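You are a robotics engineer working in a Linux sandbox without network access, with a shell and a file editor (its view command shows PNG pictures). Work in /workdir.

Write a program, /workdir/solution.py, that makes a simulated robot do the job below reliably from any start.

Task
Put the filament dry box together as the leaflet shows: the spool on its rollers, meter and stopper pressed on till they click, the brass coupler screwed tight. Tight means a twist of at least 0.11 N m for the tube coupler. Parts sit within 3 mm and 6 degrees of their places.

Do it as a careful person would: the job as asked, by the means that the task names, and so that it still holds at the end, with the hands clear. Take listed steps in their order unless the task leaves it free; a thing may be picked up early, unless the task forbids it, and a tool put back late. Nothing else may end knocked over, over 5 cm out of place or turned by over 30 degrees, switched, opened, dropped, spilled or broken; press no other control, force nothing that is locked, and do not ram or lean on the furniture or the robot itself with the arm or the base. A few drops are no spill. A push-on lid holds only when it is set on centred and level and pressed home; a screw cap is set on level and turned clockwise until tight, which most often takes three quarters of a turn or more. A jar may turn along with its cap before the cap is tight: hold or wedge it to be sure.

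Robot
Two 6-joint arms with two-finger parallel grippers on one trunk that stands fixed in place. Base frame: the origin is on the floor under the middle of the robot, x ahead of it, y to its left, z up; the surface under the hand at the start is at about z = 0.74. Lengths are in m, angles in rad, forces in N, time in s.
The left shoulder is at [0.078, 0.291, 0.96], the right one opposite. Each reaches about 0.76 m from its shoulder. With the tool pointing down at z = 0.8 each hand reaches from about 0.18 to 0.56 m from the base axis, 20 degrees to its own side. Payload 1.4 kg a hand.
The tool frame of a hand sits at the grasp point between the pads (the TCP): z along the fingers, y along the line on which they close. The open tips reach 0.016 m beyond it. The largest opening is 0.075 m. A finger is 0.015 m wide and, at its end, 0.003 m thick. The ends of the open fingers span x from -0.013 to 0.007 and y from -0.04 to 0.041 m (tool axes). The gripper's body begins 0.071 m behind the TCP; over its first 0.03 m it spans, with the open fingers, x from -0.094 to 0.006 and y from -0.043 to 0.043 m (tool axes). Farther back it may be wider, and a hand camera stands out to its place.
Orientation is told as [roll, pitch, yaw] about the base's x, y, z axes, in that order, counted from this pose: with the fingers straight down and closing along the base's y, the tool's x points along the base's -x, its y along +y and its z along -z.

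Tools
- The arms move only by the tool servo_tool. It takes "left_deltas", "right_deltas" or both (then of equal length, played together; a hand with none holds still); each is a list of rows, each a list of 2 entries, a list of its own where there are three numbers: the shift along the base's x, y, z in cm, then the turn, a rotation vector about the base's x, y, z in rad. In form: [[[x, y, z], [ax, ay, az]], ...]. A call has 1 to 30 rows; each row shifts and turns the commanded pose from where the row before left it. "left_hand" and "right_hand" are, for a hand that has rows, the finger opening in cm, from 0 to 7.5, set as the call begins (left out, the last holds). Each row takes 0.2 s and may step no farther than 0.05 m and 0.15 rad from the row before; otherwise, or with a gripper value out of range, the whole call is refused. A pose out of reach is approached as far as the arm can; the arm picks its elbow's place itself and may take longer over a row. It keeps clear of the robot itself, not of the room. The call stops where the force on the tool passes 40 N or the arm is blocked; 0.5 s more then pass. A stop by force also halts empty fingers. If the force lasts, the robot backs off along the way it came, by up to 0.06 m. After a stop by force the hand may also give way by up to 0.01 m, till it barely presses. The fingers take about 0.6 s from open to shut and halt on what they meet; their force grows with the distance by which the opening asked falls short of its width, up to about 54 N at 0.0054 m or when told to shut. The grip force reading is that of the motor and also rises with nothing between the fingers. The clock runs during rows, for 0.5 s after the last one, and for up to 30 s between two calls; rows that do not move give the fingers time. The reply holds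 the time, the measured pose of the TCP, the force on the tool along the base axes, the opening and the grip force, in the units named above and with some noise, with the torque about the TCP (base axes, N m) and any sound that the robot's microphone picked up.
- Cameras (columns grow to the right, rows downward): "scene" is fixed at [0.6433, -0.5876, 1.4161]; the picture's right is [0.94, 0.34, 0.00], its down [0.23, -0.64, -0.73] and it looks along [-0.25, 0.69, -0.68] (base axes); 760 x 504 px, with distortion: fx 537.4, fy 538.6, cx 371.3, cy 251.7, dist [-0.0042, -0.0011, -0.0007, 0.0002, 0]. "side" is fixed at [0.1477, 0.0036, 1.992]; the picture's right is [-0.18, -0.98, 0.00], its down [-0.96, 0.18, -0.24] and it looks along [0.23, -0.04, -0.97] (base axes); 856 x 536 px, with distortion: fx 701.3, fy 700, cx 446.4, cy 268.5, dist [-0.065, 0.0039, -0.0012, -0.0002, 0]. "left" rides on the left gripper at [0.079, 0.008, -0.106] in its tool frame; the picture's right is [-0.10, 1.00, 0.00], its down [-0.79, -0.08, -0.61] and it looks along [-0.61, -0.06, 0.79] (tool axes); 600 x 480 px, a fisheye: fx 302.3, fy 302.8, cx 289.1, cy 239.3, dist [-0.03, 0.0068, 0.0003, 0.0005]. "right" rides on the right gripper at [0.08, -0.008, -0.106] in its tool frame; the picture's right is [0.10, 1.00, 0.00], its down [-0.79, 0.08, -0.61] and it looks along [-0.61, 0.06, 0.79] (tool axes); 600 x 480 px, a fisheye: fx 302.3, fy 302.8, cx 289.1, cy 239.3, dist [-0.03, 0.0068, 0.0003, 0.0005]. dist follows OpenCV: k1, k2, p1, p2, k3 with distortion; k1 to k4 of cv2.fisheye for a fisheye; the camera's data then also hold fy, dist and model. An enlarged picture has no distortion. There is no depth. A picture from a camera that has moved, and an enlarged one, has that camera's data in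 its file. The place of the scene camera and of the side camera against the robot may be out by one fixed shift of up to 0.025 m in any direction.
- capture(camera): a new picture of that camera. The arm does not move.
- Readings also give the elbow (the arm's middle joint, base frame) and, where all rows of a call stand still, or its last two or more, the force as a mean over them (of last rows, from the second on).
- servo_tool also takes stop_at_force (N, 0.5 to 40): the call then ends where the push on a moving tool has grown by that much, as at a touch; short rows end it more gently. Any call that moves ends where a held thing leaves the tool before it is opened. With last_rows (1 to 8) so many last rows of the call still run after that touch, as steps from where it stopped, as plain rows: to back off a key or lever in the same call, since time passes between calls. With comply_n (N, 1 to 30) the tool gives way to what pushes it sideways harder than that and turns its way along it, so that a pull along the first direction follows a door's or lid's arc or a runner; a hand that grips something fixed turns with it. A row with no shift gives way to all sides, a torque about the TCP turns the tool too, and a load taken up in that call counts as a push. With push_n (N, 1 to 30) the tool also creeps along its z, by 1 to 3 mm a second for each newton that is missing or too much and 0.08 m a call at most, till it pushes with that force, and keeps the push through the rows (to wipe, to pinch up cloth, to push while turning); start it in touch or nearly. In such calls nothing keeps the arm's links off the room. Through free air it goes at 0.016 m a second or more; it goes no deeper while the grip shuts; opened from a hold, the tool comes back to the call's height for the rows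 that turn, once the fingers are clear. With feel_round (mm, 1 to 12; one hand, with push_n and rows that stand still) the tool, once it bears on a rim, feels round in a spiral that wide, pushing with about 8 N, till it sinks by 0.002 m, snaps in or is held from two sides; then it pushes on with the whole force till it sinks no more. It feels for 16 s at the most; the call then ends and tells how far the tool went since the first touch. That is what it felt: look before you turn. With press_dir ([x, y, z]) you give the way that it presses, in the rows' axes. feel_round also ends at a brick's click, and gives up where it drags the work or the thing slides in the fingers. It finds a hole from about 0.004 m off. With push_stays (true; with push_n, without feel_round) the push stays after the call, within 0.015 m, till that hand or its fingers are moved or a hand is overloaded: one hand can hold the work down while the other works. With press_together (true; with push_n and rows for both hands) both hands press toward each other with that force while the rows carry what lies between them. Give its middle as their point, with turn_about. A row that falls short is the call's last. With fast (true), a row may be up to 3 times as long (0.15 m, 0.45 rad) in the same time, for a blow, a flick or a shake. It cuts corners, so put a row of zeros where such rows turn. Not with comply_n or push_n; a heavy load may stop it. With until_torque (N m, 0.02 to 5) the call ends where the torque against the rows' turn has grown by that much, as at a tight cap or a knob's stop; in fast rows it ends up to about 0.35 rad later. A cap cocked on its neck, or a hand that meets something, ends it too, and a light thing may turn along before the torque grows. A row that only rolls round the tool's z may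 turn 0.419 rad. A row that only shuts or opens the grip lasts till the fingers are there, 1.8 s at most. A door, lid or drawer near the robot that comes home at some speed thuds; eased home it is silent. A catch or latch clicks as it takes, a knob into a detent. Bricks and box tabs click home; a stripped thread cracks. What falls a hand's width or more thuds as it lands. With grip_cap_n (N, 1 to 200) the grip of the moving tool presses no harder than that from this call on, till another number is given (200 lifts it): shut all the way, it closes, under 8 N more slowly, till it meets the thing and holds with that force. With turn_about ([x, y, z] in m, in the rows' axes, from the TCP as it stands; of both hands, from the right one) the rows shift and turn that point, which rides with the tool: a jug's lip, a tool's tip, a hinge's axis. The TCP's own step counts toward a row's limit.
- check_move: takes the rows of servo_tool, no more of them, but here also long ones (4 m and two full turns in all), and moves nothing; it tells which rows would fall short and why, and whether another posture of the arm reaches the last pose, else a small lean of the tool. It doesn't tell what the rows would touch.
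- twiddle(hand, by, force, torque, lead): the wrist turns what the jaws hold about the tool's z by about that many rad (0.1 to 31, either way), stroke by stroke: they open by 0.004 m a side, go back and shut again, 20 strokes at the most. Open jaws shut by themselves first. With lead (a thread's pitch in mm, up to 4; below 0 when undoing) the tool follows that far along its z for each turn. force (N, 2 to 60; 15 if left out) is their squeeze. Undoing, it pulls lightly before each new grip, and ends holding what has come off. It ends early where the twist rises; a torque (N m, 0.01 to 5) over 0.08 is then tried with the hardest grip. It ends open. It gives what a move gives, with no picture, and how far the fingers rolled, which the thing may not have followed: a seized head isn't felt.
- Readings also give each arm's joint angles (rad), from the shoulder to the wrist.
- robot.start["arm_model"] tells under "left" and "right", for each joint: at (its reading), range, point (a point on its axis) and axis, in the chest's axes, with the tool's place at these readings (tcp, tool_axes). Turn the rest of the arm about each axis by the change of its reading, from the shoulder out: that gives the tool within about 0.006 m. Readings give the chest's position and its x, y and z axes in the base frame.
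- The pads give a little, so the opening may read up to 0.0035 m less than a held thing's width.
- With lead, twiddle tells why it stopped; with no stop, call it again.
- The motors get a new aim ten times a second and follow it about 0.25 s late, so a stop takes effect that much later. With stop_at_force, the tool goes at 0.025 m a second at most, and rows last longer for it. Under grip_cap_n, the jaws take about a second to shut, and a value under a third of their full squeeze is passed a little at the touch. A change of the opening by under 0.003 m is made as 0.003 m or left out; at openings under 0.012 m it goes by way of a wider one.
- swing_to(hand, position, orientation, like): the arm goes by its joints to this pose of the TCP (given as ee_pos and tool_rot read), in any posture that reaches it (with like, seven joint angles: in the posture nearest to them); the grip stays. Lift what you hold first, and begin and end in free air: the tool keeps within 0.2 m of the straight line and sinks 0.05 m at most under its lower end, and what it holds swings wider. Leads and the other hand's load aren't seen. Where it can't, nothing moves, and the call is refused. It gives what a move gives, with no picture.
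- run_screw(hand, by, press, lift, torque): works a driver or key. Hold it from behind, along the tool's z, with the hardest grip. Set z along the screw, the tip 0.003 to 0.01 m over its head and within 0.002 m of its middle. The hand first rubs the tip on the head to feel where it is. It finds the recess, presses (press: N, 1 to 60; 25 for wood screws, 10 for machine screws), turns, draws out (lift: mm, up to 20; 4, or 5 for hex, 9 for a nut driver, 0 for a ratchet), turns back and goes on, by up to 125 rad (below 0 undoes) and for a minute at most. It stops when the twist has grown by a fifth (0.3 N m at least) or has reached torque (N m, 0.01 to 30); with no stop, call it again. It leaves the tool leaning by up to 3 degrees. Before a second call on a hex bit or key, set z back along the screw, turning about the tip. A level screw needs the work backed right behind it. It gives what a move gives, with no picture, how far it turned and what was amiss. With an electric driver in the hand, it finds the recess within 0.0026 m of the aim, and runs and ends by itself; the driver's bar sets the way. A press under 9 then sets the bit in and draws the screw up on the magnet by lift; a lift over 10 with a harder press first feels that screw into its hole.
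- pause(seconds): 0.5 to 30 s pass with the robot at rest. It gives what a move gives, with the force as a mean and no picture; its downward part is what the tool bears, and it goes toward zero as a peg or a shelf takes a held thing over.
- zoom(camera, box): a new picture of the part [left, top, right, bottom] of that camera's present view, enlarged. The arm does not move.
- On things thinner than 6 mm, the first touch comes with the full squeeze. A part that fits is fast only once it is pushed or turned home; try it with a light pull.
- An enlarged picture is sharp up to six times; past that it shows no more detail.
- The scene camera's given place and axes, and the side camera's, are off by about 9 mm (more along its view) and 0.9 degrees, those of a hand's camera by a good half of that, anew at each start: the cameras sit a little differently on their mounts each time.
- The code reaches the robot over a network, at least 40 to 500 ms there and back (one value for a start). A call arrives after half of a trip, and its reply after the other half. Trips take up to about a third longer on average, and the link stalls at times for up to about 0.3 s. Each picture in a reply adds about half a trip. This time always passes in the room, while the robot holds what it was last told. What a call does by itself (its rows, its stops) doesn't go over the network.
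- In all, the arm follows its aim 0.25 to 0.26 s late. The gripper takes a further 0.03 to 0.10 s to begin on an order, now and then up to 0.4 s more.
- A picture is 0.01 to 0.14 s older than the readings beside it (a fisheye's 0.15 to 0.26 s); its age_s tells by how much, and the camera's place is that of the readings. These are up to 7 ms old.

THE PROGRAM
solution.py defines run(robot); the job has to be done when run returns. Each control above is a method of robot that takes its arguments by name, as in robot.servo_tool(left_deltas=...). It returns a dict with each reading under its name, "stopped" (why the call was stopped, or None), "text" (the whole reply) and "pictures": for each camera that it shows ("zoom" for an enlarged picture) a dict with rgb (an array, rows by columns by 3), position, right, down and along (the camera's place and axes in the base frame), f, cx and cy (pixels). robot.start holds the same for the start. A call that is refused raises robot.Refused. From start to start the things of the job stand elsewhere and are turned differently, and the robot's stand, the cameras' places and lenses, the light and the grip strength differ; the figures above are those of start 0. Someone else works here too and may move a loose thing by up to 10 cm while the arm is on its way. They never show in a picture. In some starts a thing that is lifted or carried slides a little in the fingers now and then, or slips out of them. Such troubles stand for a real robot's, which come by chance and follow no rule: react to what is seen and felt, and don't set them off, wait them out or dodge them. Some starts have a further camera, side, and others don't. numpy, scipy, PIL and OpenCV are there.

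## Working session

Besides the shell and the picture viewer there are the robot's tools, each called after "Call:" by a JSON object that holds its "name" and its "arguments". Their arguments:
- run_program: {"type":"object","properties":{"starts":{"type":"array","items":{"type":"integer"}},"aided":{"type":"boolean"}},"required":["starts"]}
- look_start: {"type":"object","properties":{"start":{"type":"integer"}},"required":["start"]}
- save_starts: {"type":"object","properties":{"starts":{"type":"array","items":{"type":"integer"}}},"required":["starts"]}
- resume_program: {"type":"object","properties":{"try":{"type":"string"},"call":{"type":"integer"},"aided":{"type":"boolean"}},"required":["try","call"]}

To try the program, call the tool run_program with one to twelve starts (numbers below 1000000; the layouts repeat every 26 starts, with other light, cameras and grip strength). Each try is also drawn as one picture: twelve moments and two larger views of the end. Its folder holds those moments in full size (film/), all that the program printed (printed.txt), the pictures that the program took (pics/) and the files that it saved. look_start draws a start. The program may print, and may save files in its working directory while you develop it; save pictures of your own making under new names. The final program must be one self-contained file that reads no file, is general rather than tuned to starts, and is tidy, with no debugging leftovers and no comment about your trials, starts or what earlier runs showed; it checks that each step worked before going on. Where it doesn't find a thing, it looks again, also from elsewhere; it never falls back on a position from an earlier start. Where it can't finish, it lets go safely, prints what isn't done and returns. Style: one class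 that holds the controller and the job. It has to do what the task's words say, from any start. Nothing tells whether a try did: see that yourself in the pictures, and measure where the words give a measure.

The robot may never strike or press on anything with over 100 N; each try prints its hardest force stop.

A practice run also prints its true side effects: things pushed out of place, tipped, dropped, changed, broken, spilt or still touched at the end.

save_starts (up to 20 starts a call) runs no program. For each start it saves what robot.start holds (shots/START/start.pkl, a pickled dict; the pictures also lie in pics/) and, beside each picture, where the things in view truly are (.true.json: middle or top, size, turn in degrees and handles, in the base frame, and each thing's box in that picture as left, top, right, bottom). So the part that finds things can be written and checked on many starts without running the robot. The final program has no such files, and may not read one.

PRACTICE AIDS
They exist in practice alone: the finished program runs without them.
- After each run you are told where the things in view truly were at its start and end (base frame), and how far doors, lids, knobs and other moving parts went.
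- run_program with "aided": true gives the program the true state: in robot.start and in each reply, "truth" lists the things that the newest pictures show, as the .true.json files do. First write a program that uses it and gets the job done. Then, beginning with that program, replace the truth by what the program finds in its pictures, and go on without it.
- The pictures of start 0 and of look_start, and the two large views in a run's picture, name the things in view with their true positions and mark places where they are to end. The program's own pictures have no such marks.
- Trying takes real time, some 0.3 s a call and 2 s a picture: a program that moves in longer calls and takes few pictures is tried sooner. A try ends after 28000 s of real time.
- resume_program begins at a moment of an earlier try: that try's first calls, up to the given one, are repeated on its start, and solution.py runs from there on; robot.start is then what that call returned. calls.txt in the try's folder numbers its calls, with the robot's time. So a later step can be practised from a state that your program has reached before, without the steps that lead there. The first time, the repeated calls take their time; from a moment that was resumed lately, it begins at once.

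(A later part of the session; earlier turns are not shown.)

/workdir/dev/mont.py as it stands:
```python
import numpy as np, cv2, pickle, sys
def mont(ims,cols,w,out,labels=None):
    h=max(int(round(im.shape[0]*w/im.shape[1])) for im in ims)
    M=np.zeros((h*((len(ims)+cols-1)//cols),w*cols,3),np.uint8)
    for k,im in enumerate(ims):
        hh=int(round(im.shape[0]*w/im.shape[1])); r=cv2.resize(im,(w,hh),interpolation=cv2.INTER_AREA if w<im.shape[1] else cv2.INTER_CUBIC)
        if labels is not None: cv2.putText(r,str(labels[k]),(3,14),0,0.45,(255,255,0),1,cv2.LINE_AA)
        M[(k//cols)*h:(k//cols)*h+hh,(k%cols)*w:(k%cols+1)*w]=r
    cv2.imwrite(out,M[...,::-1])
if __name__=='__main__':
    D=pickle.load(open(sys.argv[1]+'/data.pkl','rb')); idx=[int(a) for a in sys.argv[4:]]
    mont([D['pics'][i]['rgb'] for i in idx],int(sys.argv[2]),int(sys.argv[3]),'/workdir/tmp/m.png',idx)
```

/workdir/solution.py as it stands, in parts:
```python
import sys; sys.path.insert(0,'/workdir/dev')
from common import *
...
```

View /workdir/tmp/m.png

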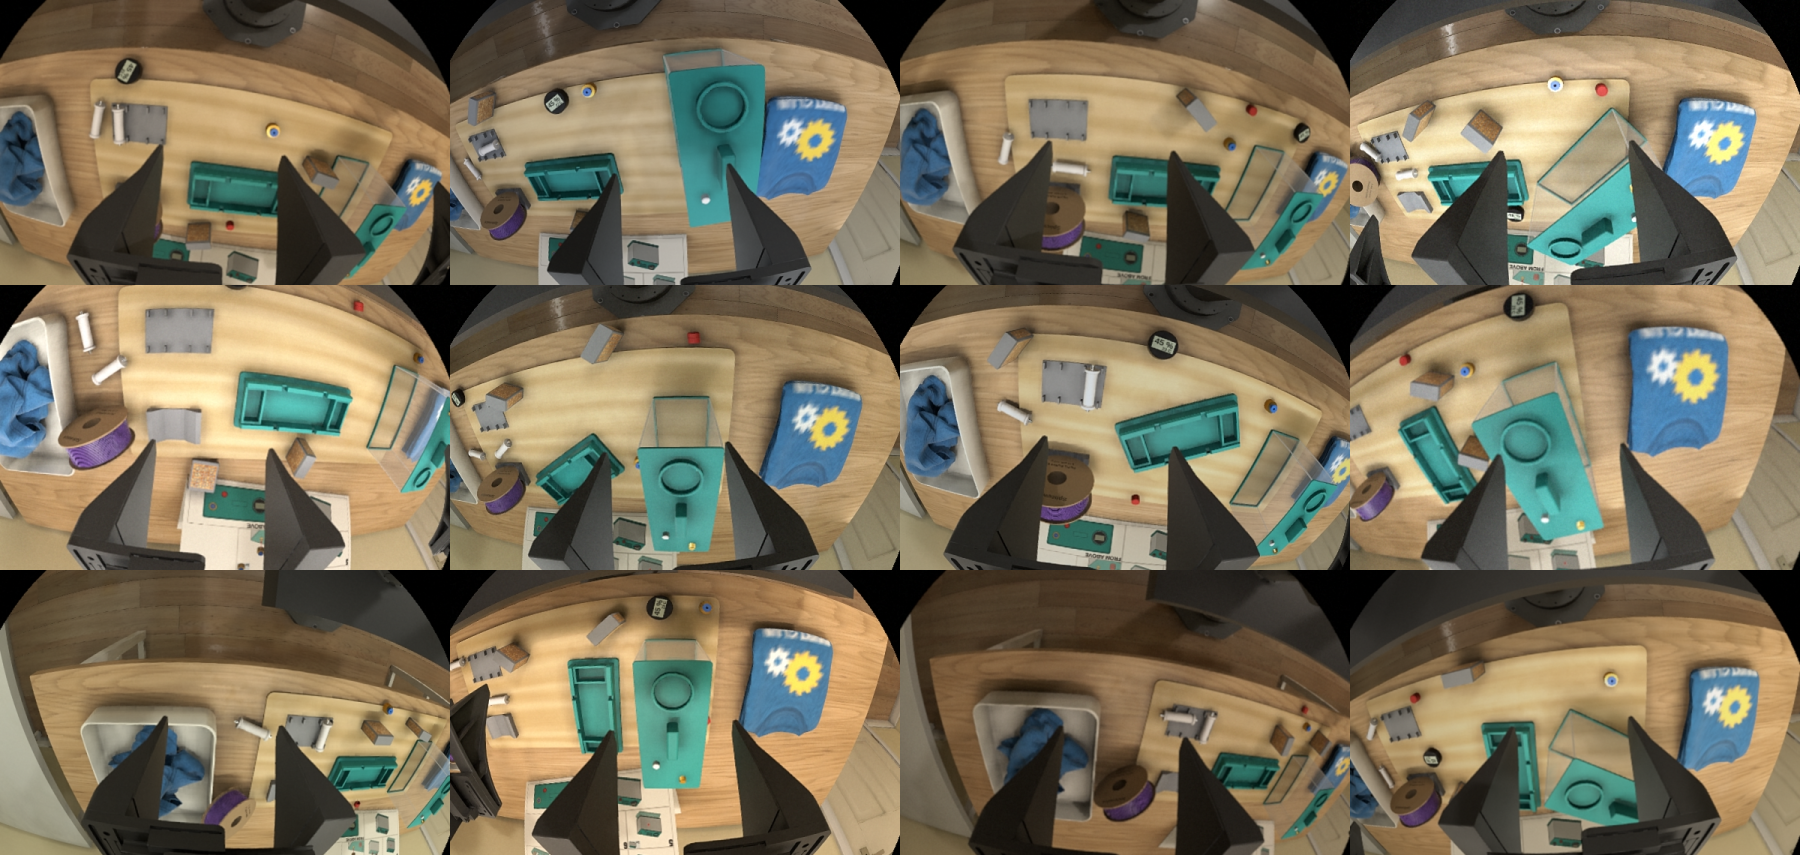

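```bash
cd /workdir; mkdir -p src; cat > src/a_geometry.py <<'E'
"""Assemble the filament dry box as its leaflet shows, with two arms and their hand cameras."""
import itertools
from types import SimpleNamespace as Record

import cv2
import numpy as np
from scipy.spatial import ConvexHull
from scipy.spatial.transform import Rotation

MM = 1e-3
DEG = np.pi / 180
X, Y, Z = np.eye(3)


# ---------------------------------------------------------------- poses

def turn(vector):
    """Rotation matrix of a rotation vector."""
    return cv2.Rodrigues(np.asarray(vector, float))[0]


def turn_of(matrix):
    """Rotation vector of a rotation matrix."""
    return Rotation.from_matrix(matrix[:3, :3]).as_rotvec()


def pose(rotation=np.eye(3), position=(0, 0, 0)):
    result = np.eye(4)
    result[:3, :3], result[:3, 3] = rotation, position
    return result


def shift(vector):
    return pose(position=vector)


def spin(vector):
    return pose(turn(vector))


def inverse(frame):
    return pose(frame[:3, :3].T, -frame[:3, :3].T @ frame[:3, 3])


def carry(frame, points):
    return np.asarray(points) @ frame[:3, :3].T + frame[:3, 3]


def unit(vector):
    return vector / np.maximum(np.linalg.norm(vector, axis=-1, keepdims=True), 1e-12)


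def length(vector):
    return np.linalg.norm(vector, axis=-1)


def nudged(frame, step):
    """The frame shifted by step[:3] and turned about its own origin by step[3:], in outer axes."""
    return pose(turn(step[3:]) @ frame[:3, :3], frame[:3, 3] + step[:3])


def between(start, end):
    """The step that takes one frame to another, as nudged() reads it."""
    return np.r_[end[:3, 3] - start[:3, 3], turn_of(end[:3, :3] @ start[:3, :3].T)]


def swing(start, end):
    """The shortest rotation that takes one direction to another."""
    axis = np.cross(start, end)
    return turn(unit(axis) * np.arctan2(length(axis), start @ end))


def heading(frame, axis=0):
    return np.arctan2(frame[1, axis], frame[0, axis])


def standing(position, yaw=0.0):
    return pose(turn(Z * yaw), position)


def lean(frame):
    """Angle between a frame's z and the vertical."""
    return np.arccos(np.clip(frame[2, 2], -1, 1))


# ---------------------------------------------------------------- cameras

def lens_pose(picture):
    left, _, right = np.linalg.svd(np.c_[picture["right"], picture["down"], picture["along"]])
    return pose(left @ right, picture["position"])


def project(lens, points):
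    """Pixels of points given in the camera's axes."""
    x, y, z = np.moveaxis(np.asarray(points, float), -1, 0)
    k = lens.get("dist")
    if lens.get("model") == "fisheye":
        radius = np.maximum(np.hypot(x, y), 1e-12)
        angle = np.arctan2(radius, z)
        scale = angle * np.polyval([*k[::-1], 1], angle ** 2) / radius
    else:
        z = np.maximum(z, 1e-4)
        scale = 1 / z
        if k is not None:
            scale = scale * np.polyval([k[4], k[1], k[0], 1], np.minimum((x * x + y * y) / z ** 2, 2))
    return np.stack([lens["f"] * x * scale + lens["cx"], lens.get("fy", lens["f"]) * y * scale + lens["cy"]], -1)


def sight_lines(lens, pixels):
    """Unit directions, in the camera's axes, of pixels."""
    pixels = np.asarray(pixels, float)
    flat = (pixels - [lens["cx"], lens["cy"]]) / [lens["f"], lens.get("fy", lens["f"])]
    seen = length(flat)[..., None]
    true, k = seen, lens.get("dist")
    if lens.get("model") == "fisheye":
        for _ in range(5):
            true = seen / np.polyval([*k[::-1], 1], true ** 2)
        return np.concatenate([unit(flat) * np.sin(true), np.cos(true)], -1)
    if k is not None:
        for _ in range(5):
            true = seen / np.polyval([k[4], k[1], k[0], 1], true ** 2)
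    return unit(np.concatenate([unit(flat) * true, np.ones_like(true)], -1))

E
cat > src/b_fit.py <<'E'

# ---------------------------------------------------------------- colours

# Each paint as ranges of log(red / green), log(blue / green) and log(brightness / the wood's).
PAINTS = {
    "teal": ((-9, -0.30), (-0.32, 0.17), (-9, 9)),
    "red": ((0.62, 9), (-0.35, 0.4), (-9, 9)),
    "blue": ((-9, -0.22), (0.22, 9), (-9, 9)),
    "purple": ((0.12, 9), (0.12, 9), (-9, 9)),
    "brass": ((-0.1, 0.75), (-9, -0.52), (-9, 9)),
    "white": ((-0.08, 0.14), (-0.17, 0.1), (-0.75, 9)),
    "grey": ((-0.1, 0.13), (-0.17, 0.12), (-1.7, 0.15)),
    "granule": ((-0.05, 0.6), (-0.8, 0.05), (-1.7, 0.15)),
    "black": ((-0.3, 0.35), (-0.45, 0.3), (-9, -1.0)),
    "display": ((-0.14, 0.04), (-0.3, -0.04), (-0.9, 9)),
    "card": ((0.17, 0.55), (-0.7, -0.2), (-1.9, 0.1)),
    "finger": ((-0.2, 0.2), (-0.33, 0.2), (-9, -0.35)),
    "any": ((-9, 9), (-9, 9), (-9, 9)),
}
PAINT_NAMES = list(PAINTS)
PAINT_RANGES = np.array(list(PAINTS.values()), np.float32)
WOOD_CHROMA = np.array([0.17, -0.31])


def wood_tone(rgb):
    """Log colour of the table's wood in a picture: the white balance and brightness reference."""
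    tones = np.log(rgb[::4, ::4].reshape(-1, 3) + 4.0)
    red, blue = tones[:, 0] - tones[:, 1], tones[:, 2] - tones[:, 1]
    wood = tones[(red > 0.03) & (red < 0.36) & (blue < -0.14) & (blue > -0.55)]
    if len(wood) < 300:
        return None
    wood = wood[wood[:, 1] >= np.median(wood[:, 1])]
    green = np.median(wood[:, 1])
    red, blue = np.median(wood[:, [0, 2]] - wood[:, [1]], 0) - WOOD_CHROMA
    return np.array([green + red, green, green + blue], np.float32)


def likeness(tones, paint):
    """How well balanced log colours match a paint (an index into PAINTS), from 0 to 1."""
    features = np.stack([tones[..., 0] - tones[..., 1], tones[..., 2] - tones[..., 1], tones[..., 1]], -1)
    ranges = PAINT_RANGES[paint]
    inside = np.minimum(features - ranges[..., 0], ranges[..., 1] - features) / np.float32([0.06, 0.06, 0.3])
    return np.clip(0.5 + inside, 0, 1).min(-1)


def blurred(view, sigma):
    sigma = 0.7 * 1.5 ** max(0, round(np.log(sigma / 0.7) / np.log(1.5)))
    if sigma not in view.cache:
        view.cache[sigma] = cv2.GaussianBlur(view.rgb.astype(np.float32), (0, 0), sigma)
    return view.cache[sigma]


def paint_mask(view, paint, sigma=0.7):
    return likeness(np.log(blurred(view, sigma) + 4) - view.tone, PAINT_NAMES.index(paint)) > 0.5


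# ---------------------------------------------------------------- shapes

def block(x, y, z):
    return np.array(list(itertools.product(x, y, z)), float)


def lathe(profile, centre=(0, 0), sides=36):
    """Corner points of a body of revolution about z, from (radius, height) pairs."""
    angles = np.arange(sides) * 2 * np.pi / sides
    return np.array([[centre[0] + r * np.cos(a), centre[1] + r * np.sin(a), z] for r, z in profile for a in angles])


def slab(half_x, half_y, corner, heights):
    """Corner points of a plate with rounded corners."""
    angles = np.linspace(0, np.pi / 2, 6)
    return np.array([[sx * (half_x - corner * (1 - np.cos(a))), sy * (half_y - corner * (1 - np.sin(a))), z]
                     for sx in (-1, 1) for sy in (-1, 1) for a in angles for z in heights])


def shape(*solids):
    """A union of convex solids, each given as (paint, corner points in mm), with its edges."""
    corners, ends, sides, planes, paints = [], [], [], [], []
    for paint, points in solids:
        hull = ConvexHull(points * MM)
        _, first, face = np.unique(np.round(hull.equations, 6) + 0.0, axis=0, return_index=True, return_inverse=True)
        face = face.ravel()
        for i, k in itertools.product(range(len(face)), range(3)):
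            j = hull.neighbors[i, k]
            if face[i] < face[j]:
                ends.append(np.delete(hull.simplices[i], k) + sum(map(len, corners)))
                sides.append(hull.equations[[i, j], :3])
        corners.append(points * MM)
        planes.append(hull.equations[first])
        paints.append(PAINT_NAMES.index(paint))
    corners, sides = np.concatenate(corners), np.array(sides)
    low, high = corners.min(0), corners.max(0)
    return Record(corners=corners, ends=np.array(ends), sides=sides, planes=planes, paints=paints, low=low, high=high,
                  sharp=(sides[:, 0] * sides[:, 1]).sum(1) < np.cos(24 * DEG), centre=(low + high) / 2)


def cast(model, origin, directions):
    """Distance, paint and normal of what rays meet first on a shape (inf and -1 for a miss)."""
    count = len(directions)
    nearest, paints, normals = np.full(count, np.inf), np.full(count, -1), np.zeros((count, 3))
    for planes, paint in zip(model.planes, model.paints):
        slope = directions @ planes[:, :3].T
        slope[np.abs(slope) < 1e-9] = 1e-9
        reach = -(planes[:, :3] @ origin + planes[:, 3]) / slope
        entries = np.where(slope < 0, reach, -np.inf)
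        face = entries.argmax(1)
        entry = entries[np.arange(count), face]
        hit = (entry > 0) & (entry < np.minimum(np.where(slope > 0, reach, np.inf).min(1), nearest))
        nearest[hit], paints[hit], normals[hit] = entry[hit], paint, planes[face[hit], :3]
    return nearest, paints, normals


def hidden(view, points, skip=None, slack=0.0):
    """Which points lie behind one of the shapes that are known to stand in a view."""
    eye = view.pose[:3, 3]
    covered = np.zeros(len(points), bool)
    for model, frame in view.blockers:
        if model is not skip:
            back = inverse(frame)
            covered |= cast(model, carry(back, eye), unit(points - eye) @ back[:3, :3].T)[0] < length(points - eye) + slack
    return covered


def in_picture(view, points, border=3):
    local = carry(inverse(view.pose), points)
    pixels = project(view.lens, local)
    height, width = view.rgb.shape[:2]
    inside = (local[:, 2] > 0.02) & (pixels > border).all(1) & (pixels < [width - border, height - border]).all(1)
    if view.lens.get("model") == "fisheye":
        inside &= unit(local)[:, 2] > np.cos(60 * DEG)
    return inside


def visible_edges(model, frame, view, grain, count):
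    """Points along the edges of a shape that a view should show, with the paints on their two sides."""
    eye = carry(inverse(frame), view.pose[:3, 3])
    start, end = model.corners[model.ends[:, 0]], model.corners[model.ends[:, 1]]
    facing = ((eye - start)[:, None] * model.sides).sum(2) > 0
    chosen = np.flatnonzero((facing[:, 0] != facing[:, 1]) | (facing[:, 0] & model.sharp))
    spans = length(np.cross(end - start, unit(start - eye)))[chosen]
    marks = (np.arange(count) + 0.5) / count * spans.sum()
    slot = np.searchsorted(np.cumsum(spans), marks)
    edge, share = chosen[slot], (1 - (np.cumsum(spans)[slot] - marks) / spans[slot])[:, None]
    points = start[edge] * (1 - share) + end[edge] * share
    along = unit(end - start)[edge]
    across = unit(np.cross(along, points - eye))
    rays = unit(np.concatenate([points - grain * across, points + grain * across, points]) - eye)
    depth, paint, normal = (a.reshape(3, count, *a.shape[1:]) for a in cast(model, eye, rays))
    keep = (depth[2] > length(points - eye) - 0.4 * MM) & in_picture(view, carry(frame, points))
    keep &= (paint[0] != paint[1]) | ((paint[0] >= 0) & ((normal[0] * normal[1]).sum(1) < np.cos(30 * DEG)))
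    for side in (-1, 1):
        rest = np.flatnonzero(keep)
        keep[rest] = ~hidden(view, carry(frame, points[rest] + side * (grain + MM) * across[rest]), model, MM)
    rise = (normal[1] - normal[0]) @ frame[2, :3]
    return Record(points=points[keep], along=along[keep], across=across[keep], paint=paint[:2, keep], rise=rise[keep],
                  edge=edge[keep], share=share[keep])


def match_edges(edges, frame, view, reach):
    """For each edge point, the offset across the edge (pixels) of the best matching edge in the picture."""
    to_lens = inverse(view.pose) @ frame
    pixels = project(view.lens, carry(to_lens, edges.points))
    along = unit(project(view.lens, carry(to_lens, edges.points + 1e-4 * edges.along)) - pixels)
    sideways = (project(view.lens, carry(to_lens, edges.points + 1e-4 * edges.across)) - pixels) / 1e-4
    normal = unit(sideways - along * (sideways * along).sum(1, keepdims=True))
    scale = np.median((sideways * normal).sum(1))
    step = max(0.8, reach * scale / 10)
    taps = np.arange(-13, 14) * step
    grid = (pixels[:, None, None] + taps[None, :, None, None] * normal[:, None, None]
            + np.array([-1.5, 0, 1.5])[None, None, :, None] * step * along[:, None, None])
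    grid = grid.reshape(len(pixels), -1, 2).astype(np.float32)
    strip = cv2.remap(blurred(view, 0.8 * step), grid, None, cv2.INTER_LINEAR, borderMode=cv2.BORDER_REPLICATE)
    strip = strip.reshape(len(pixels), len(taps), 3, 3).mean(2)
    tones = np.log(strip + 4) - view.tone
    slope = strip[:, 2:] - strip[:, :-2]
    steep = length(slope)
    contrast = steep[:, 2:-2] / (length(strip[:, 3:-3]) + 30)
    score = contrast ** 2 / (contrast ** 2 + 0.05 ** 2)
    score *= (steep[:, 2:-2] >= steep[:, 1:-3]) & (steep[:, 2:-2] > steep[:, 3:-1])
    flanks = (tones[:, 1:-5], tones[:, 5:-1])
    for side in (0, 1):
        own, other = edges.paint[side][:, None], edges.paint[1 - side][:, None]
        score *= np.where(own >= 0, 0.1 + 0.9 * likeness(flanks[side], own), 1 - 0.7 * likeness(flanks[side], other))
    crease = (edges.paint[0] == edges.paint[1])[:, None]
    score *= np.where(crease & (edges.rise[:, None] * np.sign(slope[:, 2:-2, 1]) < -0.25), 0.15, 1)
    best = (score * np.exp(-0.5 * (taps[3:-3] / max(reach * scale * 0.7, 2)) ** 2)).argmax(1)
    rows = np.arange(len(best))
    before, peak, after = (steep[rows, best + k] for k in (1, 2, 3))
    offset = taps[best + 3] + step * np.clip(0.5 * (before - after) / np.minimum(before - 2 * peak + after, -1e-6), -1, 1)
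    return Record(pixels=pixels + offset[:, None] * normal, normal=normal, score=score[rows, best], scale=scale,
                  crease=crease[:, 0])


def edge_gaps(edges, matches, frame, view):
    """Distances (m, at the shape) between projected edge points and their matches."""
    pixels = project(view.lens, carry(inverse(view.pose) @ frame, edges.points))
    return ((matches.pixels - pixels) * matches.normal).sum(1) / matches.scale


def fit(model, start, views, spread, reaches=(8, 4, 2, 1, 1), count=500, prior=None):
    """Pose of a shape that lays its edges on those in the views.

    spread is the uncertainty of the prior pose (start, unless given) as six standard deviations or as a covariance;
    reaches are the search widths in mm. The result's support is the share of the expected edges that was found.
    """
    prior = start if prior is None else prior
    spread = np.asarray(spread, float)
    stiffness = np.diag(spread ** -2) if spread.ndim == 1 else np.linalg.inv(spread)
    frame, found, normal = start, [], stiffness
    for reach in np.array(reaches) * MM:
        found = []
        for view in views:
            pixel = length(carry(frame, model.centre) - view.pose[:3, 3]) / view.lens["f"]
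            edges = visible_edges(model, frame, view, max(1.3 * pixel, 0.12 * reach, 0.3 * MM), count)
            if len(edges.points) >= 8:
                found.append((edges, match_edges(edges, frame, view, reach), view, max(0.2 * reach, 0.5 * pixel)))
        for _ in range(4):
            normal, pull = stiffness.copy(), stiffness @ between(frame, prior)
            for edges, matches, view, sigma in found:
                gaps = edge_gaps(edges, matches, frame, view)
                slopes = np.stack([gaps - edge_gaps(edges, matches, nudged(frame, 1e-5 * e), view) for e in np.eye(6)], 1) / 1e-5
                weight = matches.score / (1 + (gaps / (1.5 * sigma)) ** 2) / sigma ** 2 * 100 / count
                normal += slopes.T @ (slopes * weight[:, None])
                pull += slopes.T @ (gaps * weight)
            frame = nudged(frame, np.linalg.solve(normal, pull))
    hits = [m.score * (np.abs(edge_gaps(e, m, frame, v)) < max(2 * sigma, 0.5 * MM)) for e, m, v, sigma in found]
    hits = np.concatenate(hits) if hits else np.zeros(0)
    return Record(pose=frame, support=hits.sum() / (len(hits) + 0.04 * count), seen=len(hits) / count,
                  covariance=np.linalg.inv(normal), found=found)

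E
cat > dev/eng.py <<'E'
import sys,pickle,glob; sys.path.insert(0,'/workdir/dev')
import os
for _f in sorted(glob.glob('/workdir/src/[a-c]*.py')): exec(compile(open(_f).read(),_f,'exec'))
from mont import mont
np.set_printoptions(suppress=True,precision=3,linewidth=170)
def mkview(p,tone=None):
    t=wood_tone(p['rgb']) if tone is None else tone
    return Record(rgb=p['rgb'],lens={k:v for k,v in p.items() if k in('f','fy','cx','cy','dist','model')},pose=lens_pose(p),tone=t if t is not None else np.log(np.float32([150,150,150])),cache={},blockers=[])
def overlay(view,items,k=1,crop=False,gain=None):
    im=view.rgb.astype(np.float32); im=np.clip(im*(gain or 170/np.exp(view.tone[1])),0,255).astype(np.uint8)
    im=cv2.resize(im,None,fx=k,fy=k,interpolation=cv2.INTER_CUBIC); allp=[]
    for model,frame in items:
        pixel=length(carry(frame,model.centre)-view.pose[:3,3])/view.lens['f']
        e=visible_edges(model,frame,view,max(.3*MM,pixel*.5),900)
        px=(project(view.lens,carry(inverse(view.pose)@frame,e.points))+.5)*k-.5; allp.append(px)
        for x,y in px: cv2.circle(im,(int(x*16),int(y*16)),10,(255,0,255),-1,cv2.LINE_AA,4)
    if crop and sum(map(len,allp))>5:
        a=np.concatenate(allp); c=(a.min(0)+a.max(0))/2; h=int((a.max(0)-a.min(0)).max()*.56+8)
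        im=cv2.getRectSubPix(im,(2*h,2*h),(float(int(c[0]))+.5,float(int(c[1]))+.5))
    return im
def fit_params(build,P,free,obs,reaches=(2,1.5,1,1,.7,.7),sig=3.):
    """obs: list of [frame,view]; joint refinement of shape parameters and poses"""
    P=dict(P); P0=dict(P)
    for reach in reaches:
        m=build(P); alt=[build({**P,k:P[k]+0.01}).corners for k in free]
        H=np.eye(len(free))/sig**2; g=np.array([P0[k]-P[k] for k in free])/sig**2; sup=[]
        for o in obs:
            r=fit(m,o[0],[o[1]],[.02]*3+[.1]*3,(reach,reach),1500); o[0]=r.pose; sup.append(r.support)
            for e,ma,v,s in r.found:
                gaps=edge_gaps(e,ma,o[0],v); w=ma.score/(1+(gaps/(1.5*s))**2)/s**2*100/1500
                Jp=np.stack([gaps-edge_gaps(e,ma,nudged(o[0],1e-5*d),v) for d in np.eye(6)],1)/1e-5
                Jq=np.stack([gaps-edge_gaps(Record(points=c[m.ends[e.edge,0]]*(1-e.share)+c[m.ends[e.edge,1]]*e.share),ma,o[0],v) for c in alt],1)/.01
                A=Jp.T@(Jp*w[:,None])+np.diag(np.array([.02]*3+[.1]*3)**-2.); B=Jp.T@(Jq*w[:,None])
                H+=Jq.T@(Jq*w[:,None])-B.T@np.linalg.solve(A,B); g+=Jq.T@(gaps*w)-B.T@np.linalg.solve(A,Jp.T@(gaps*w))
        d=np.linalg.solve(H,g)
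        for k,x in zip(free,d): P[k]+=x
    sd=np.sqrt(np.diag(np.linalg.inv(H)))
    print(' '.join(f'{k}={P[k]:.2f}({s:.2f})' for k,s in zip(free,sd))); print('support',np.round(sup,2))
    return P
def truthpose(t,dz=0): return standing(np.array(t['centre'])+[0,0,dz],t['yaw']*DEG)
E
cat > /tmp/h.py <<'E'
import sys; sys.path.insert(0,'/workdir/dev')
from eng import *
def base(P):
    p=Record(**P); S=[('teal',slab(102,48,p.rc,(0,p.hp)))]
    for sy in(-1,1):
        for xa,xb,ca,cb in((-p.wx,-p.nx-p.nw,p.ce,p.nc),(-p.nx+p.nw,p.nx-p.nw,p.nc,p.nc),(p.nx+p.nw,p.wx,p.nc,p.ce)):
            za=p.H-(p.cd if xa==-p.wx else p.nd); zb=p.H-(p.cd if xb==p.wx else p.nd)
            pts=[[xa,sy*p.wi,1],[xb,sy*p.wi,1],[xa,sy*p.wo,1],[xb,sy*p.wo,1]]
            for x,c,z in((xa,ca,za),(xb,-cb,zb)):
                pts+=[[x,sy*p.wi,z],[x,sy*p.wo,p.H-p.cd],[x+c,sy*p.wi,p.H],[x+c,sy*(p.wo-p.co),p.H]]
            S.append(('teal',np.array(pts,float)))
        S.append(('teal',block((-p.wx,p.wx),(sy*p.wi,sy*p.wo),(1,p.nz))))
        S.append(('teal',block((sy*p.p0,sy*p.p1),(-p.wi,p.wi),(1,p.ph))))
        S.append(('teal',block((sy*p.p2,sy*p.p3),(-p.wi,p.wi),(1,p.ph))))
        for sx in(-1,1): S.append(('teal',block((sx*p.p0,sx*p.p3),(sy*p.py,sy*p.wi),(1,p.ph))))
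    return shape(*S)
P=dict(rc=6,hp=7,wx=94,nx=35,nw=3.3,ce=2,nc=1.5,H=29,cd=5,nd=3,wi=30,wo=40,co=2,nz=19,p0=63,p1=66,p2=91,p3=94,ph=23,py=26.5)
D=pickle.load(open('runs/006_start13/data.pkl','rb')); t=[t for t in D['start']['truth'] if t['name']=='roller base'][0]
obs=[]
for i in (9,11,13,15,17,19):
    v=mkview(D['pics'][i]); obs.append([truthpose(t,-.014),v])
D2=pickle.load(open('runs/005_start19/data.pkl','rb')); t=[t for t in D2['start']['truth'] if t['name']=='roller base'][0]
for i in (1,25,33,39): obs.append([truthpose(t,-.014),mkview(D2['pics'][i])])
m=base(P)
import time; t0=time.time()
for o in obs:
    r=fit(m,o[0],[o[1]],[.03]*3+[.1]*3,(30,20,12,8,5,3,2)); print(between(o[0],r.pose)*[1e3,1e3,1e3,57,57,57],r.support); o[0]=r.pose
print(time.time()-t0)
P=fit_params(base,P,list(P),obs); m=base(P)
mont([overlay(obs[i][1],[(m,obs[i][0])],2,True) for i in (3,4,5,6)],2,800,'tmp/m.png')
E
python3 /tmp/h.py
```

```text
[-10.145  12.018   8.307   0.523   0.538   0.31 ] 0.57277685
[ 4.125 -2.529  9.044  1.076 -0.95   0.747] 0.5745707
[-0.219 11.991 12.237  1.889  0.055  1.365] 0.6399647
[-6.214 11.258  5.355 -0.133 -0.885  0.851] 0.7206694
[ 1.126 -5.444  7.132  0.986 -1.369  0.54 ] 0.72718734
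[ 2.682  4.423 14.93   0.825 -0.395  1.1  ] 0.5745346
[ 13.354  -0.653 -11.604   0.582   0.371   0.065] 0.5812463
[-0.753 -2.534  0.144 -0.941  0.06   2.204] 0.66968673
[ 1.035 -2.909  2.38  -2.03   0.455  2.943] 0.67882633
[ 3.162 -5.102 -2.737 -0.936 -0.687  1.719] 0.6993075
0.9672646522521973
rc=6.08(0.40) hp=7.12(0.15) wx=95.06(0.17) nx=36.03(0.13) nw=3.40(0.19) ce=1.89(0.23) nc=1.42(0.24) H=28.65(0.18) cd=3.88(0.33) nd=3.97(1.62) wi=30.97(0.06) wo=40.13(0.12) co=2.00(0.13) nz=18.91(0.54) p0=62.05(0.12) p1=65.63(0.15) p2=90.63(0.13) p3=94.16(0.13) ph=23.58(0.17) py=26.50(0.10)
support [0.58 0.66 0.65 0.72 0.78 0.65 0.63 0.77 0.73 0.76]
```

View /workdir/tmp/m.png

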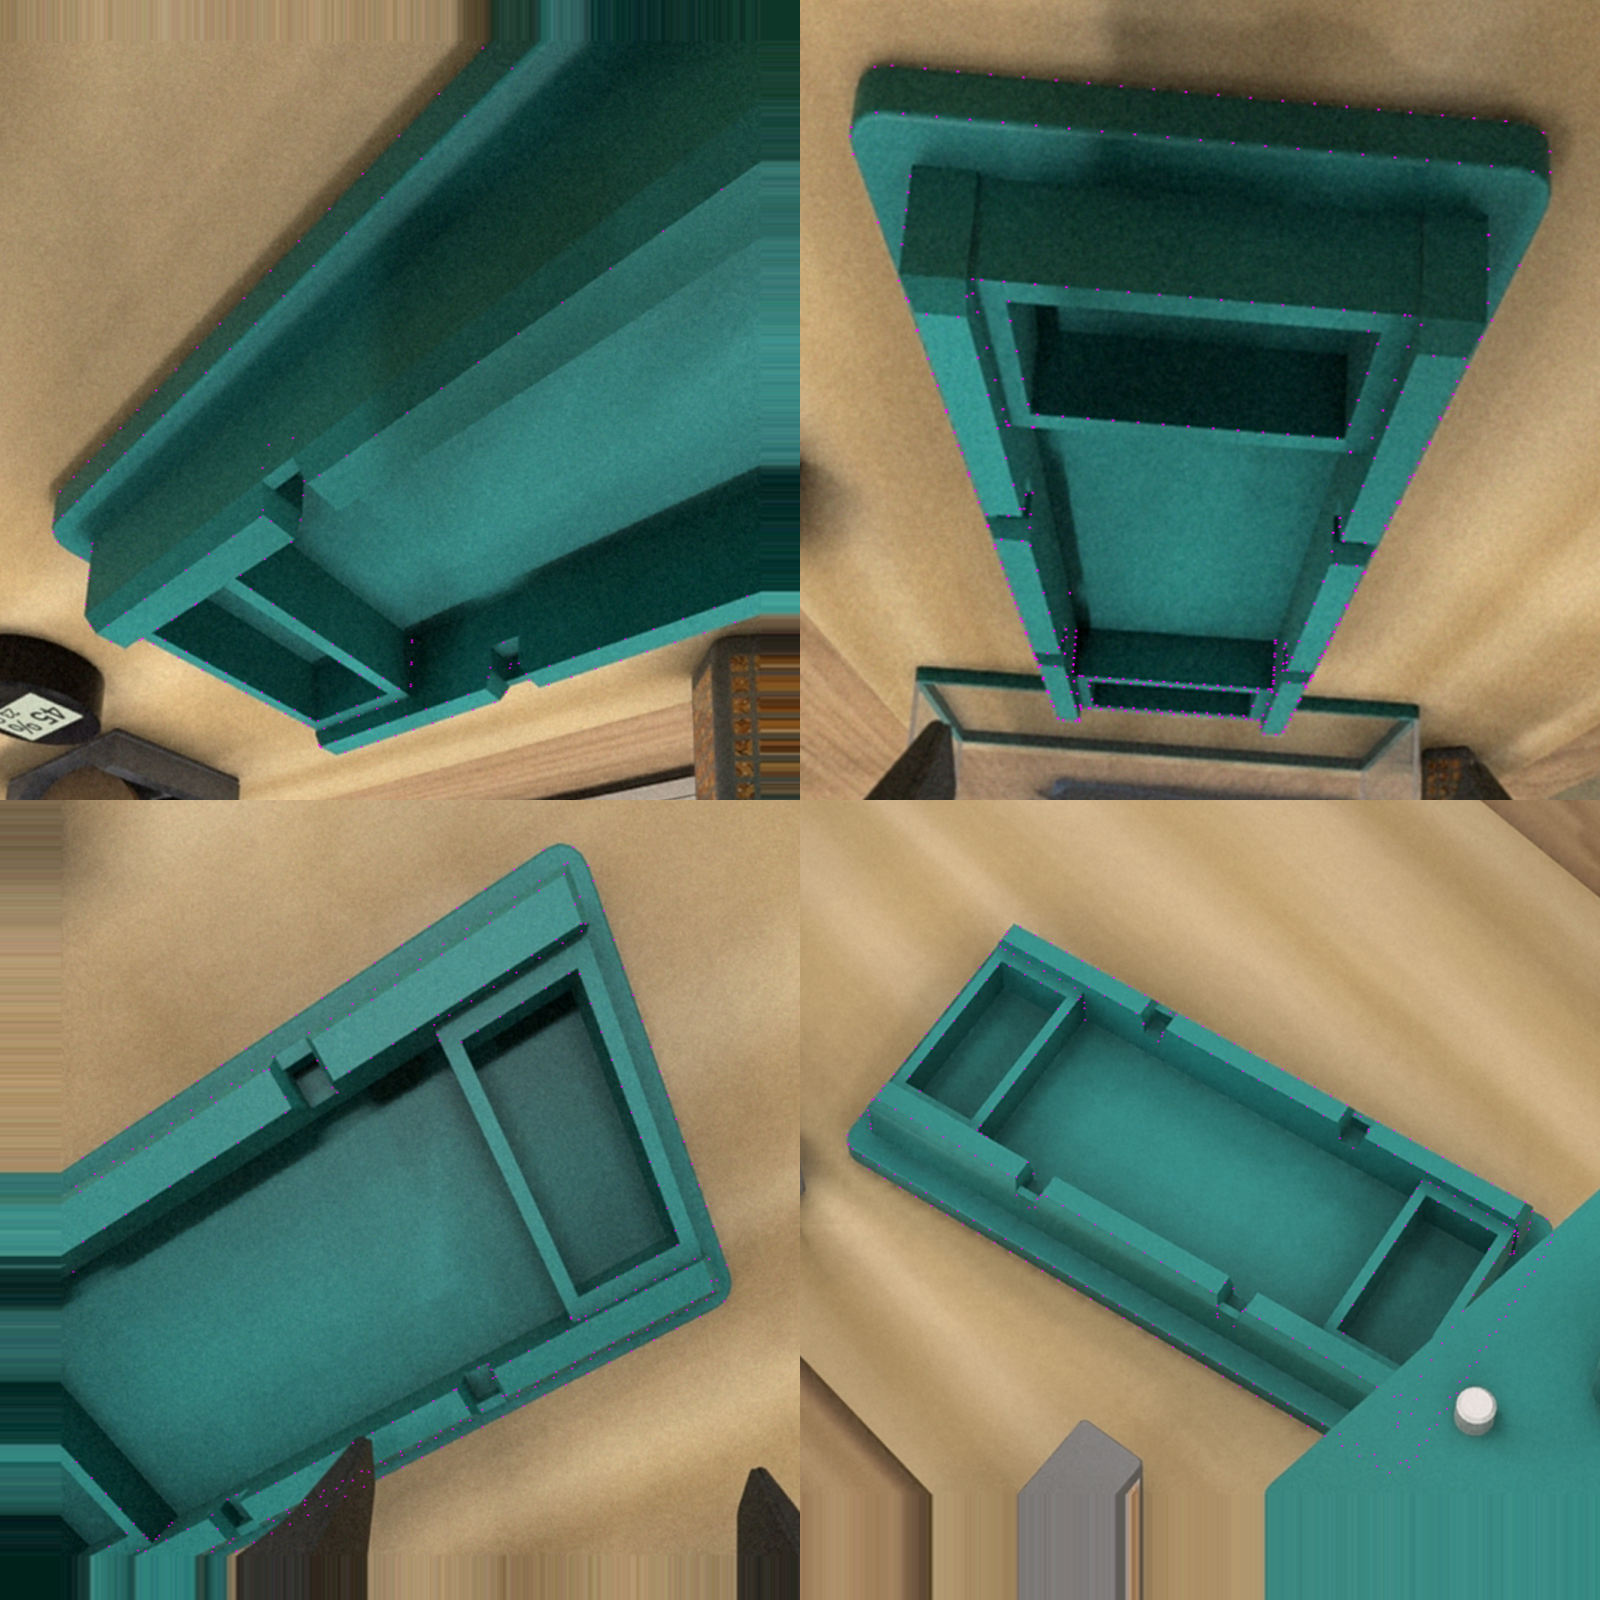

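```bash
cd /workdir; sed -i 's/cv2.circle(im,(int(x\*16),int(y\*16)),10,/cv2.circle(im,(int(x*16),int(y*16)),18,/' dev/eng.py; cat > /tmp/i.py <<'E'
import sys; sys.path.insert(0,'/workdir/dev')
from eng import *
D=pickle.load(open('runs/006_start13/data.pkl','rb'))
def tr(n,i=0): return [t for t in D['start']['truth'] if t['name']==n][i]
def ring(paint,c,ri,ro,z0,z1,n=24):
    return [(paint,np.array([[c[0]+r*np.cos(a),c[1]+r*np.sin(a),z] for a in (k*2*np.pi/n,(k+1)*2*np.pi/n) for r in(ri,ro) for z in(z0,z1)])) for k in range(n)]
def hood(P):
    p=Record(**P)
    S=[('teal',slab(99,44,p.rc,(p.zl,p.zt))),('teal',np.r_[slab(p.hx,p.hy,2,(p.zt-1,165)),slab(p.hx-1.5,p.hy-1.5,1,(167,))]),
       ('white',lathe([(p.nr,p.zt-1),(p.nr,p.zt+p.nh-1),(p.nr-1,p.zt+p.nh)],(p.nx,p.ny),24)),('brass',lathe([(p.tr,p.zt-1),(p.tr,p.zt+p.th-1),(p.tr-1,p.zt+p.th)],(p.tx,p.ty),24))]
    S+=ring('teal',(p.rx,p.ry),p.ri,p.ro,p.zt-1,p.zt+p.rh)
    for s in(-1,1):
        S+=[('teal',block((-p.ox,p.ox),(s*p.iy,s*p.oy),(0,p.bh))),('teal',block((s*p.ix,s*p.ox),(-p.oy,p.oy),(0,p.bh)))]
    return shape(*S)
def roller(P):
    p=Record(**P); S=[('white',lathe([(p.r,-25),(p.r,25)]))]
    for s in(-1,1): S+=[('white',lathe([(p.r,s*p.c),(p.R,s*p.f0),(p.R,s*p.f1)])),('any',lathe([(p.rp,s*27),(p.rp,s*p.L)],sides=24))]
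    return shape(*S)
def spool(P):
    p=Record(**P); S=[('purple',lathe([(p.rf,-p.wi),(p.rf,p.wi)],sides=60))]
    for s in(-1,1): S+=[('card',lathe([(60,s*p.wi),(60,s*p.wo)],sides=60)),('black',lathe([(p.rh,0),(p.rh,s*(p.wo+.05))]))]
    return shape(*S)
def meter(P):
    p=Record(**P); return shape(('black',lathe([(20.5,0),(20.5,p.h-p.c),(20.5-p.c,p.h)],sides=48)),('display',block((-p.dx,p.dx),(p.y0,p.y1),(10,p.h+.05))))
def stopper(P):
    p=Record(**P); return shape(('red',lathe([(8.5,0),(8.5,p.h-p.cz),(8.5-p.cr,p.h)])))
def coupler(P):
    p=Record(**P); return shape(('brass',lathe([(p.R,0),(p.R,p.hb)])),('blue',lathe([(p.r0,5),(p.r0,p.h1+.5)])),('blue',lathe([(p.r1,p.h1),(p.r1,18)])))
def cart(P):
    p=Record(**P); return shape(('grey',np.r_[slab(p.a,25,p.rc,(1.2,p.h-1.2)),slab(p.a-1.2,23.8,1,(0,p.h))]),('granule',block((-p.a-.05,p.a+.05),(-p.gy,p.gy),(p.z0,p.z1))),('granule',block((-p.gx,p.gx),(-25.05,25.05),(p.z0,p.z1))))
def centroid_fix(frame,m,v,paint):
    mask=paint_mask(v,paint,1.5).astype(np.uint8); n,lab,st,ce=cv2.connectedComponentsWithStats(mask)
    P=carry(frame,m.centre); px=project(v.lens,carry(inverse(v.pose),P))
    k=1+np.argmax(st[1:,4]/(100+length(ce[1:]-px))**2); d=v.pose[:3,:3]@sight_lines(v.lens,ce[k]); e=v.pose[:3,3]
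    return shift(e+d*length(P-e)-P)@frame
jobs={'hood':(hood,dict(rc=4,zl=144,zt=147,hx=22,hy=6,nr=4.5,nh=8,nx=45,ny=-20,tr=4.5,th=8,tx=76,ty=16,rx=-62,ry=0,ri=21,ro=24,rh=6,ox=99,oy=44,ix=96.5,iy=41.5,bh=4),truthpose(tr('clear hood'),-.083),(3,7,57,59,61,63,65,67,69,71,73),None),
 'roller':(roller,dict(r=8,R=10.5,c=23.5,f0=26,f1=29,rp=3,L=36.5),truthpose(tr('spool roller'))@spin(X*96*DEG),(21,23,25),'white'),
 'spool':(spool,dict(rf=55,wi=19.5,wo=22,rh=13),truthpose(tr('sample spool'))@spin(X*90*DEG),(2,6,27,29,31),None),
 'meter':(meter,dict(h=16,c=1,dx=15,y0=-8,y1=8),truthpose(tr('humidity meter'),-.008),(33,35,37),'display'),
 'stopper':(stopper,dict(h=15.5,cz=1.2,cr=1.2),truthpose(tr('outlet stopper'),-.008),(45,47,49),'red'),
 'coupler':(coupler,dict(R=10.7,hb=11,r0=6,r1=7,h1=15),truthpose(tr('tube coupler'),-.009),(39,41,43),'blue'),
 'cart':(cart,dict(a=11,rc=2,h=58,gy=21,gx=7.5,z0=5,z1=53),truthpose(tr('desiccant cartridge'),-.029),(51,53,55),None)}
ims=[]
for name in sys.argv[1:]:
    b,P,F,idx,paint=jobs[name]; m=b(P); obs=[]
    for i in idx:
        if name in('hood','spool') and i<8 and D['pics'][i]['tag'].split()[-1:]!=[name]: continue
        v=mkview(D['pics'][i],wood_tone(D['pics'][i-1]['rgb']) if i>8 else None); F0=centroid_fix(F,m,v,paint) if paint else F
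        best=None
        for d in [np.zeros(3)]+[s*e*(.012 if not paint else .004) for e in np.eye(3) for s in(-1,1)]:
            r=fit(m,shift(d)@F0,[v],[.02]*3+([.3,.3,.1] if name=='coupler' else [.06]*3),(12,8,5,3,2,1) if not paint else (5,3,2,1,1))
            if best is None or r.support>best.support: best=r
        obs.append([best.pose,v])
    print(name); P=fit_params(b,P,list(P),obs,(3,3,2,2,1,1,.7,.7)); m=b(P)
    ims+=[overlay(o[1],[(m,o[0])],2,True) for o in obs[-3:]][:2 if name!='hood' else 3]
    if name=='hood': ims+=[overlay(obs[k][1],[(m,obs[k][0])],2,True) for k in(0,2,5)]
mont(ims,4 if len(ims)>6 else 3,400 if len(ims)>6 else 560,'tmp/m.png')
E
python3 - <<'E'
import pickle
D=pickle.load(open('/workdir/runs/006_start13/data.pkl','rb')); print([p['tag'] for p in D['pics'][:9]])
E
python3 /tmp/i.py roller spool meter stopper coupler cart; cp tmp/m.png tmp/m2.png; python3 /tmp/i.py hood
```

```text
['', 'roller base', 'sample spool', 'clear hood', '', 'roller base', 'sample spool', 'clear hood', 'roller base']
roller
r=7.93(0.32) R=10.37(0.43) c=23.74(0.97) f0=26.24(1.07) f1=29.29(1.19) rp=2.10(0.13) L=36.03(1.47)
support [0.42 0.7  0.51]
spool
rf=53.69(0.09) wi=19.44(0.03) wo=22.02(0.04) rh=15.88(0.11)
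support [0.54 0.55 0.42 0.54 0.47]
meter
h=16.02(0.09) c=1.00(0.03) dx=15.01(0.04) y0=-8.55(0.05) y1=8.63(0.05)
support [0.64 0.86 0.69]
stopper
h=15.48(0.10) cz=1.56(0.06) cr=1.53(0.04)
support [0.5  0.49 0.65]
coupler
R=10.99(0.10) hb=11.55(0.09) r0=5.99(0.34) r1=7.11(0.08) h1=16.90(0.72)
support [0.47 0.51 0.55]
cart
a=11.04(0.08) rc=2.53(0.35) h=59.64(0.63) gy=24.01(0.18) gx=8.59(0.16) z0=5.90(0.54) z1=53.83(0.61)
support [0.31 0.29 0.25]
hood
rc=3.99(0.31) zl=140.79(0.13) zt=143.38(0.12) hx=21.71(0.12) hy=6.77(0.08) nr=4.86(0.10) nh=8.24(0.15) nx=46.05(0.17) ny=-22.09(0.15) tr=4.99(0.09) th=8.14(0.16) tx=76.08(0.17) ty=15.98(0.14) rx=-62.04(0.10) ry=-0.07(0.10) ri=20.78(0.10) ro=24.30(0.10) rh=6.34(0.14) ox=97.52(0.28) oy=43.03(0.19) ix=96.15(0.27) iy=43.13(0.20) bh=7.15(0.29)
support [0.49 0.53 0.37 0.42 0.68 0.41 0.35 0.57 0.45 0.44 0.56]
```

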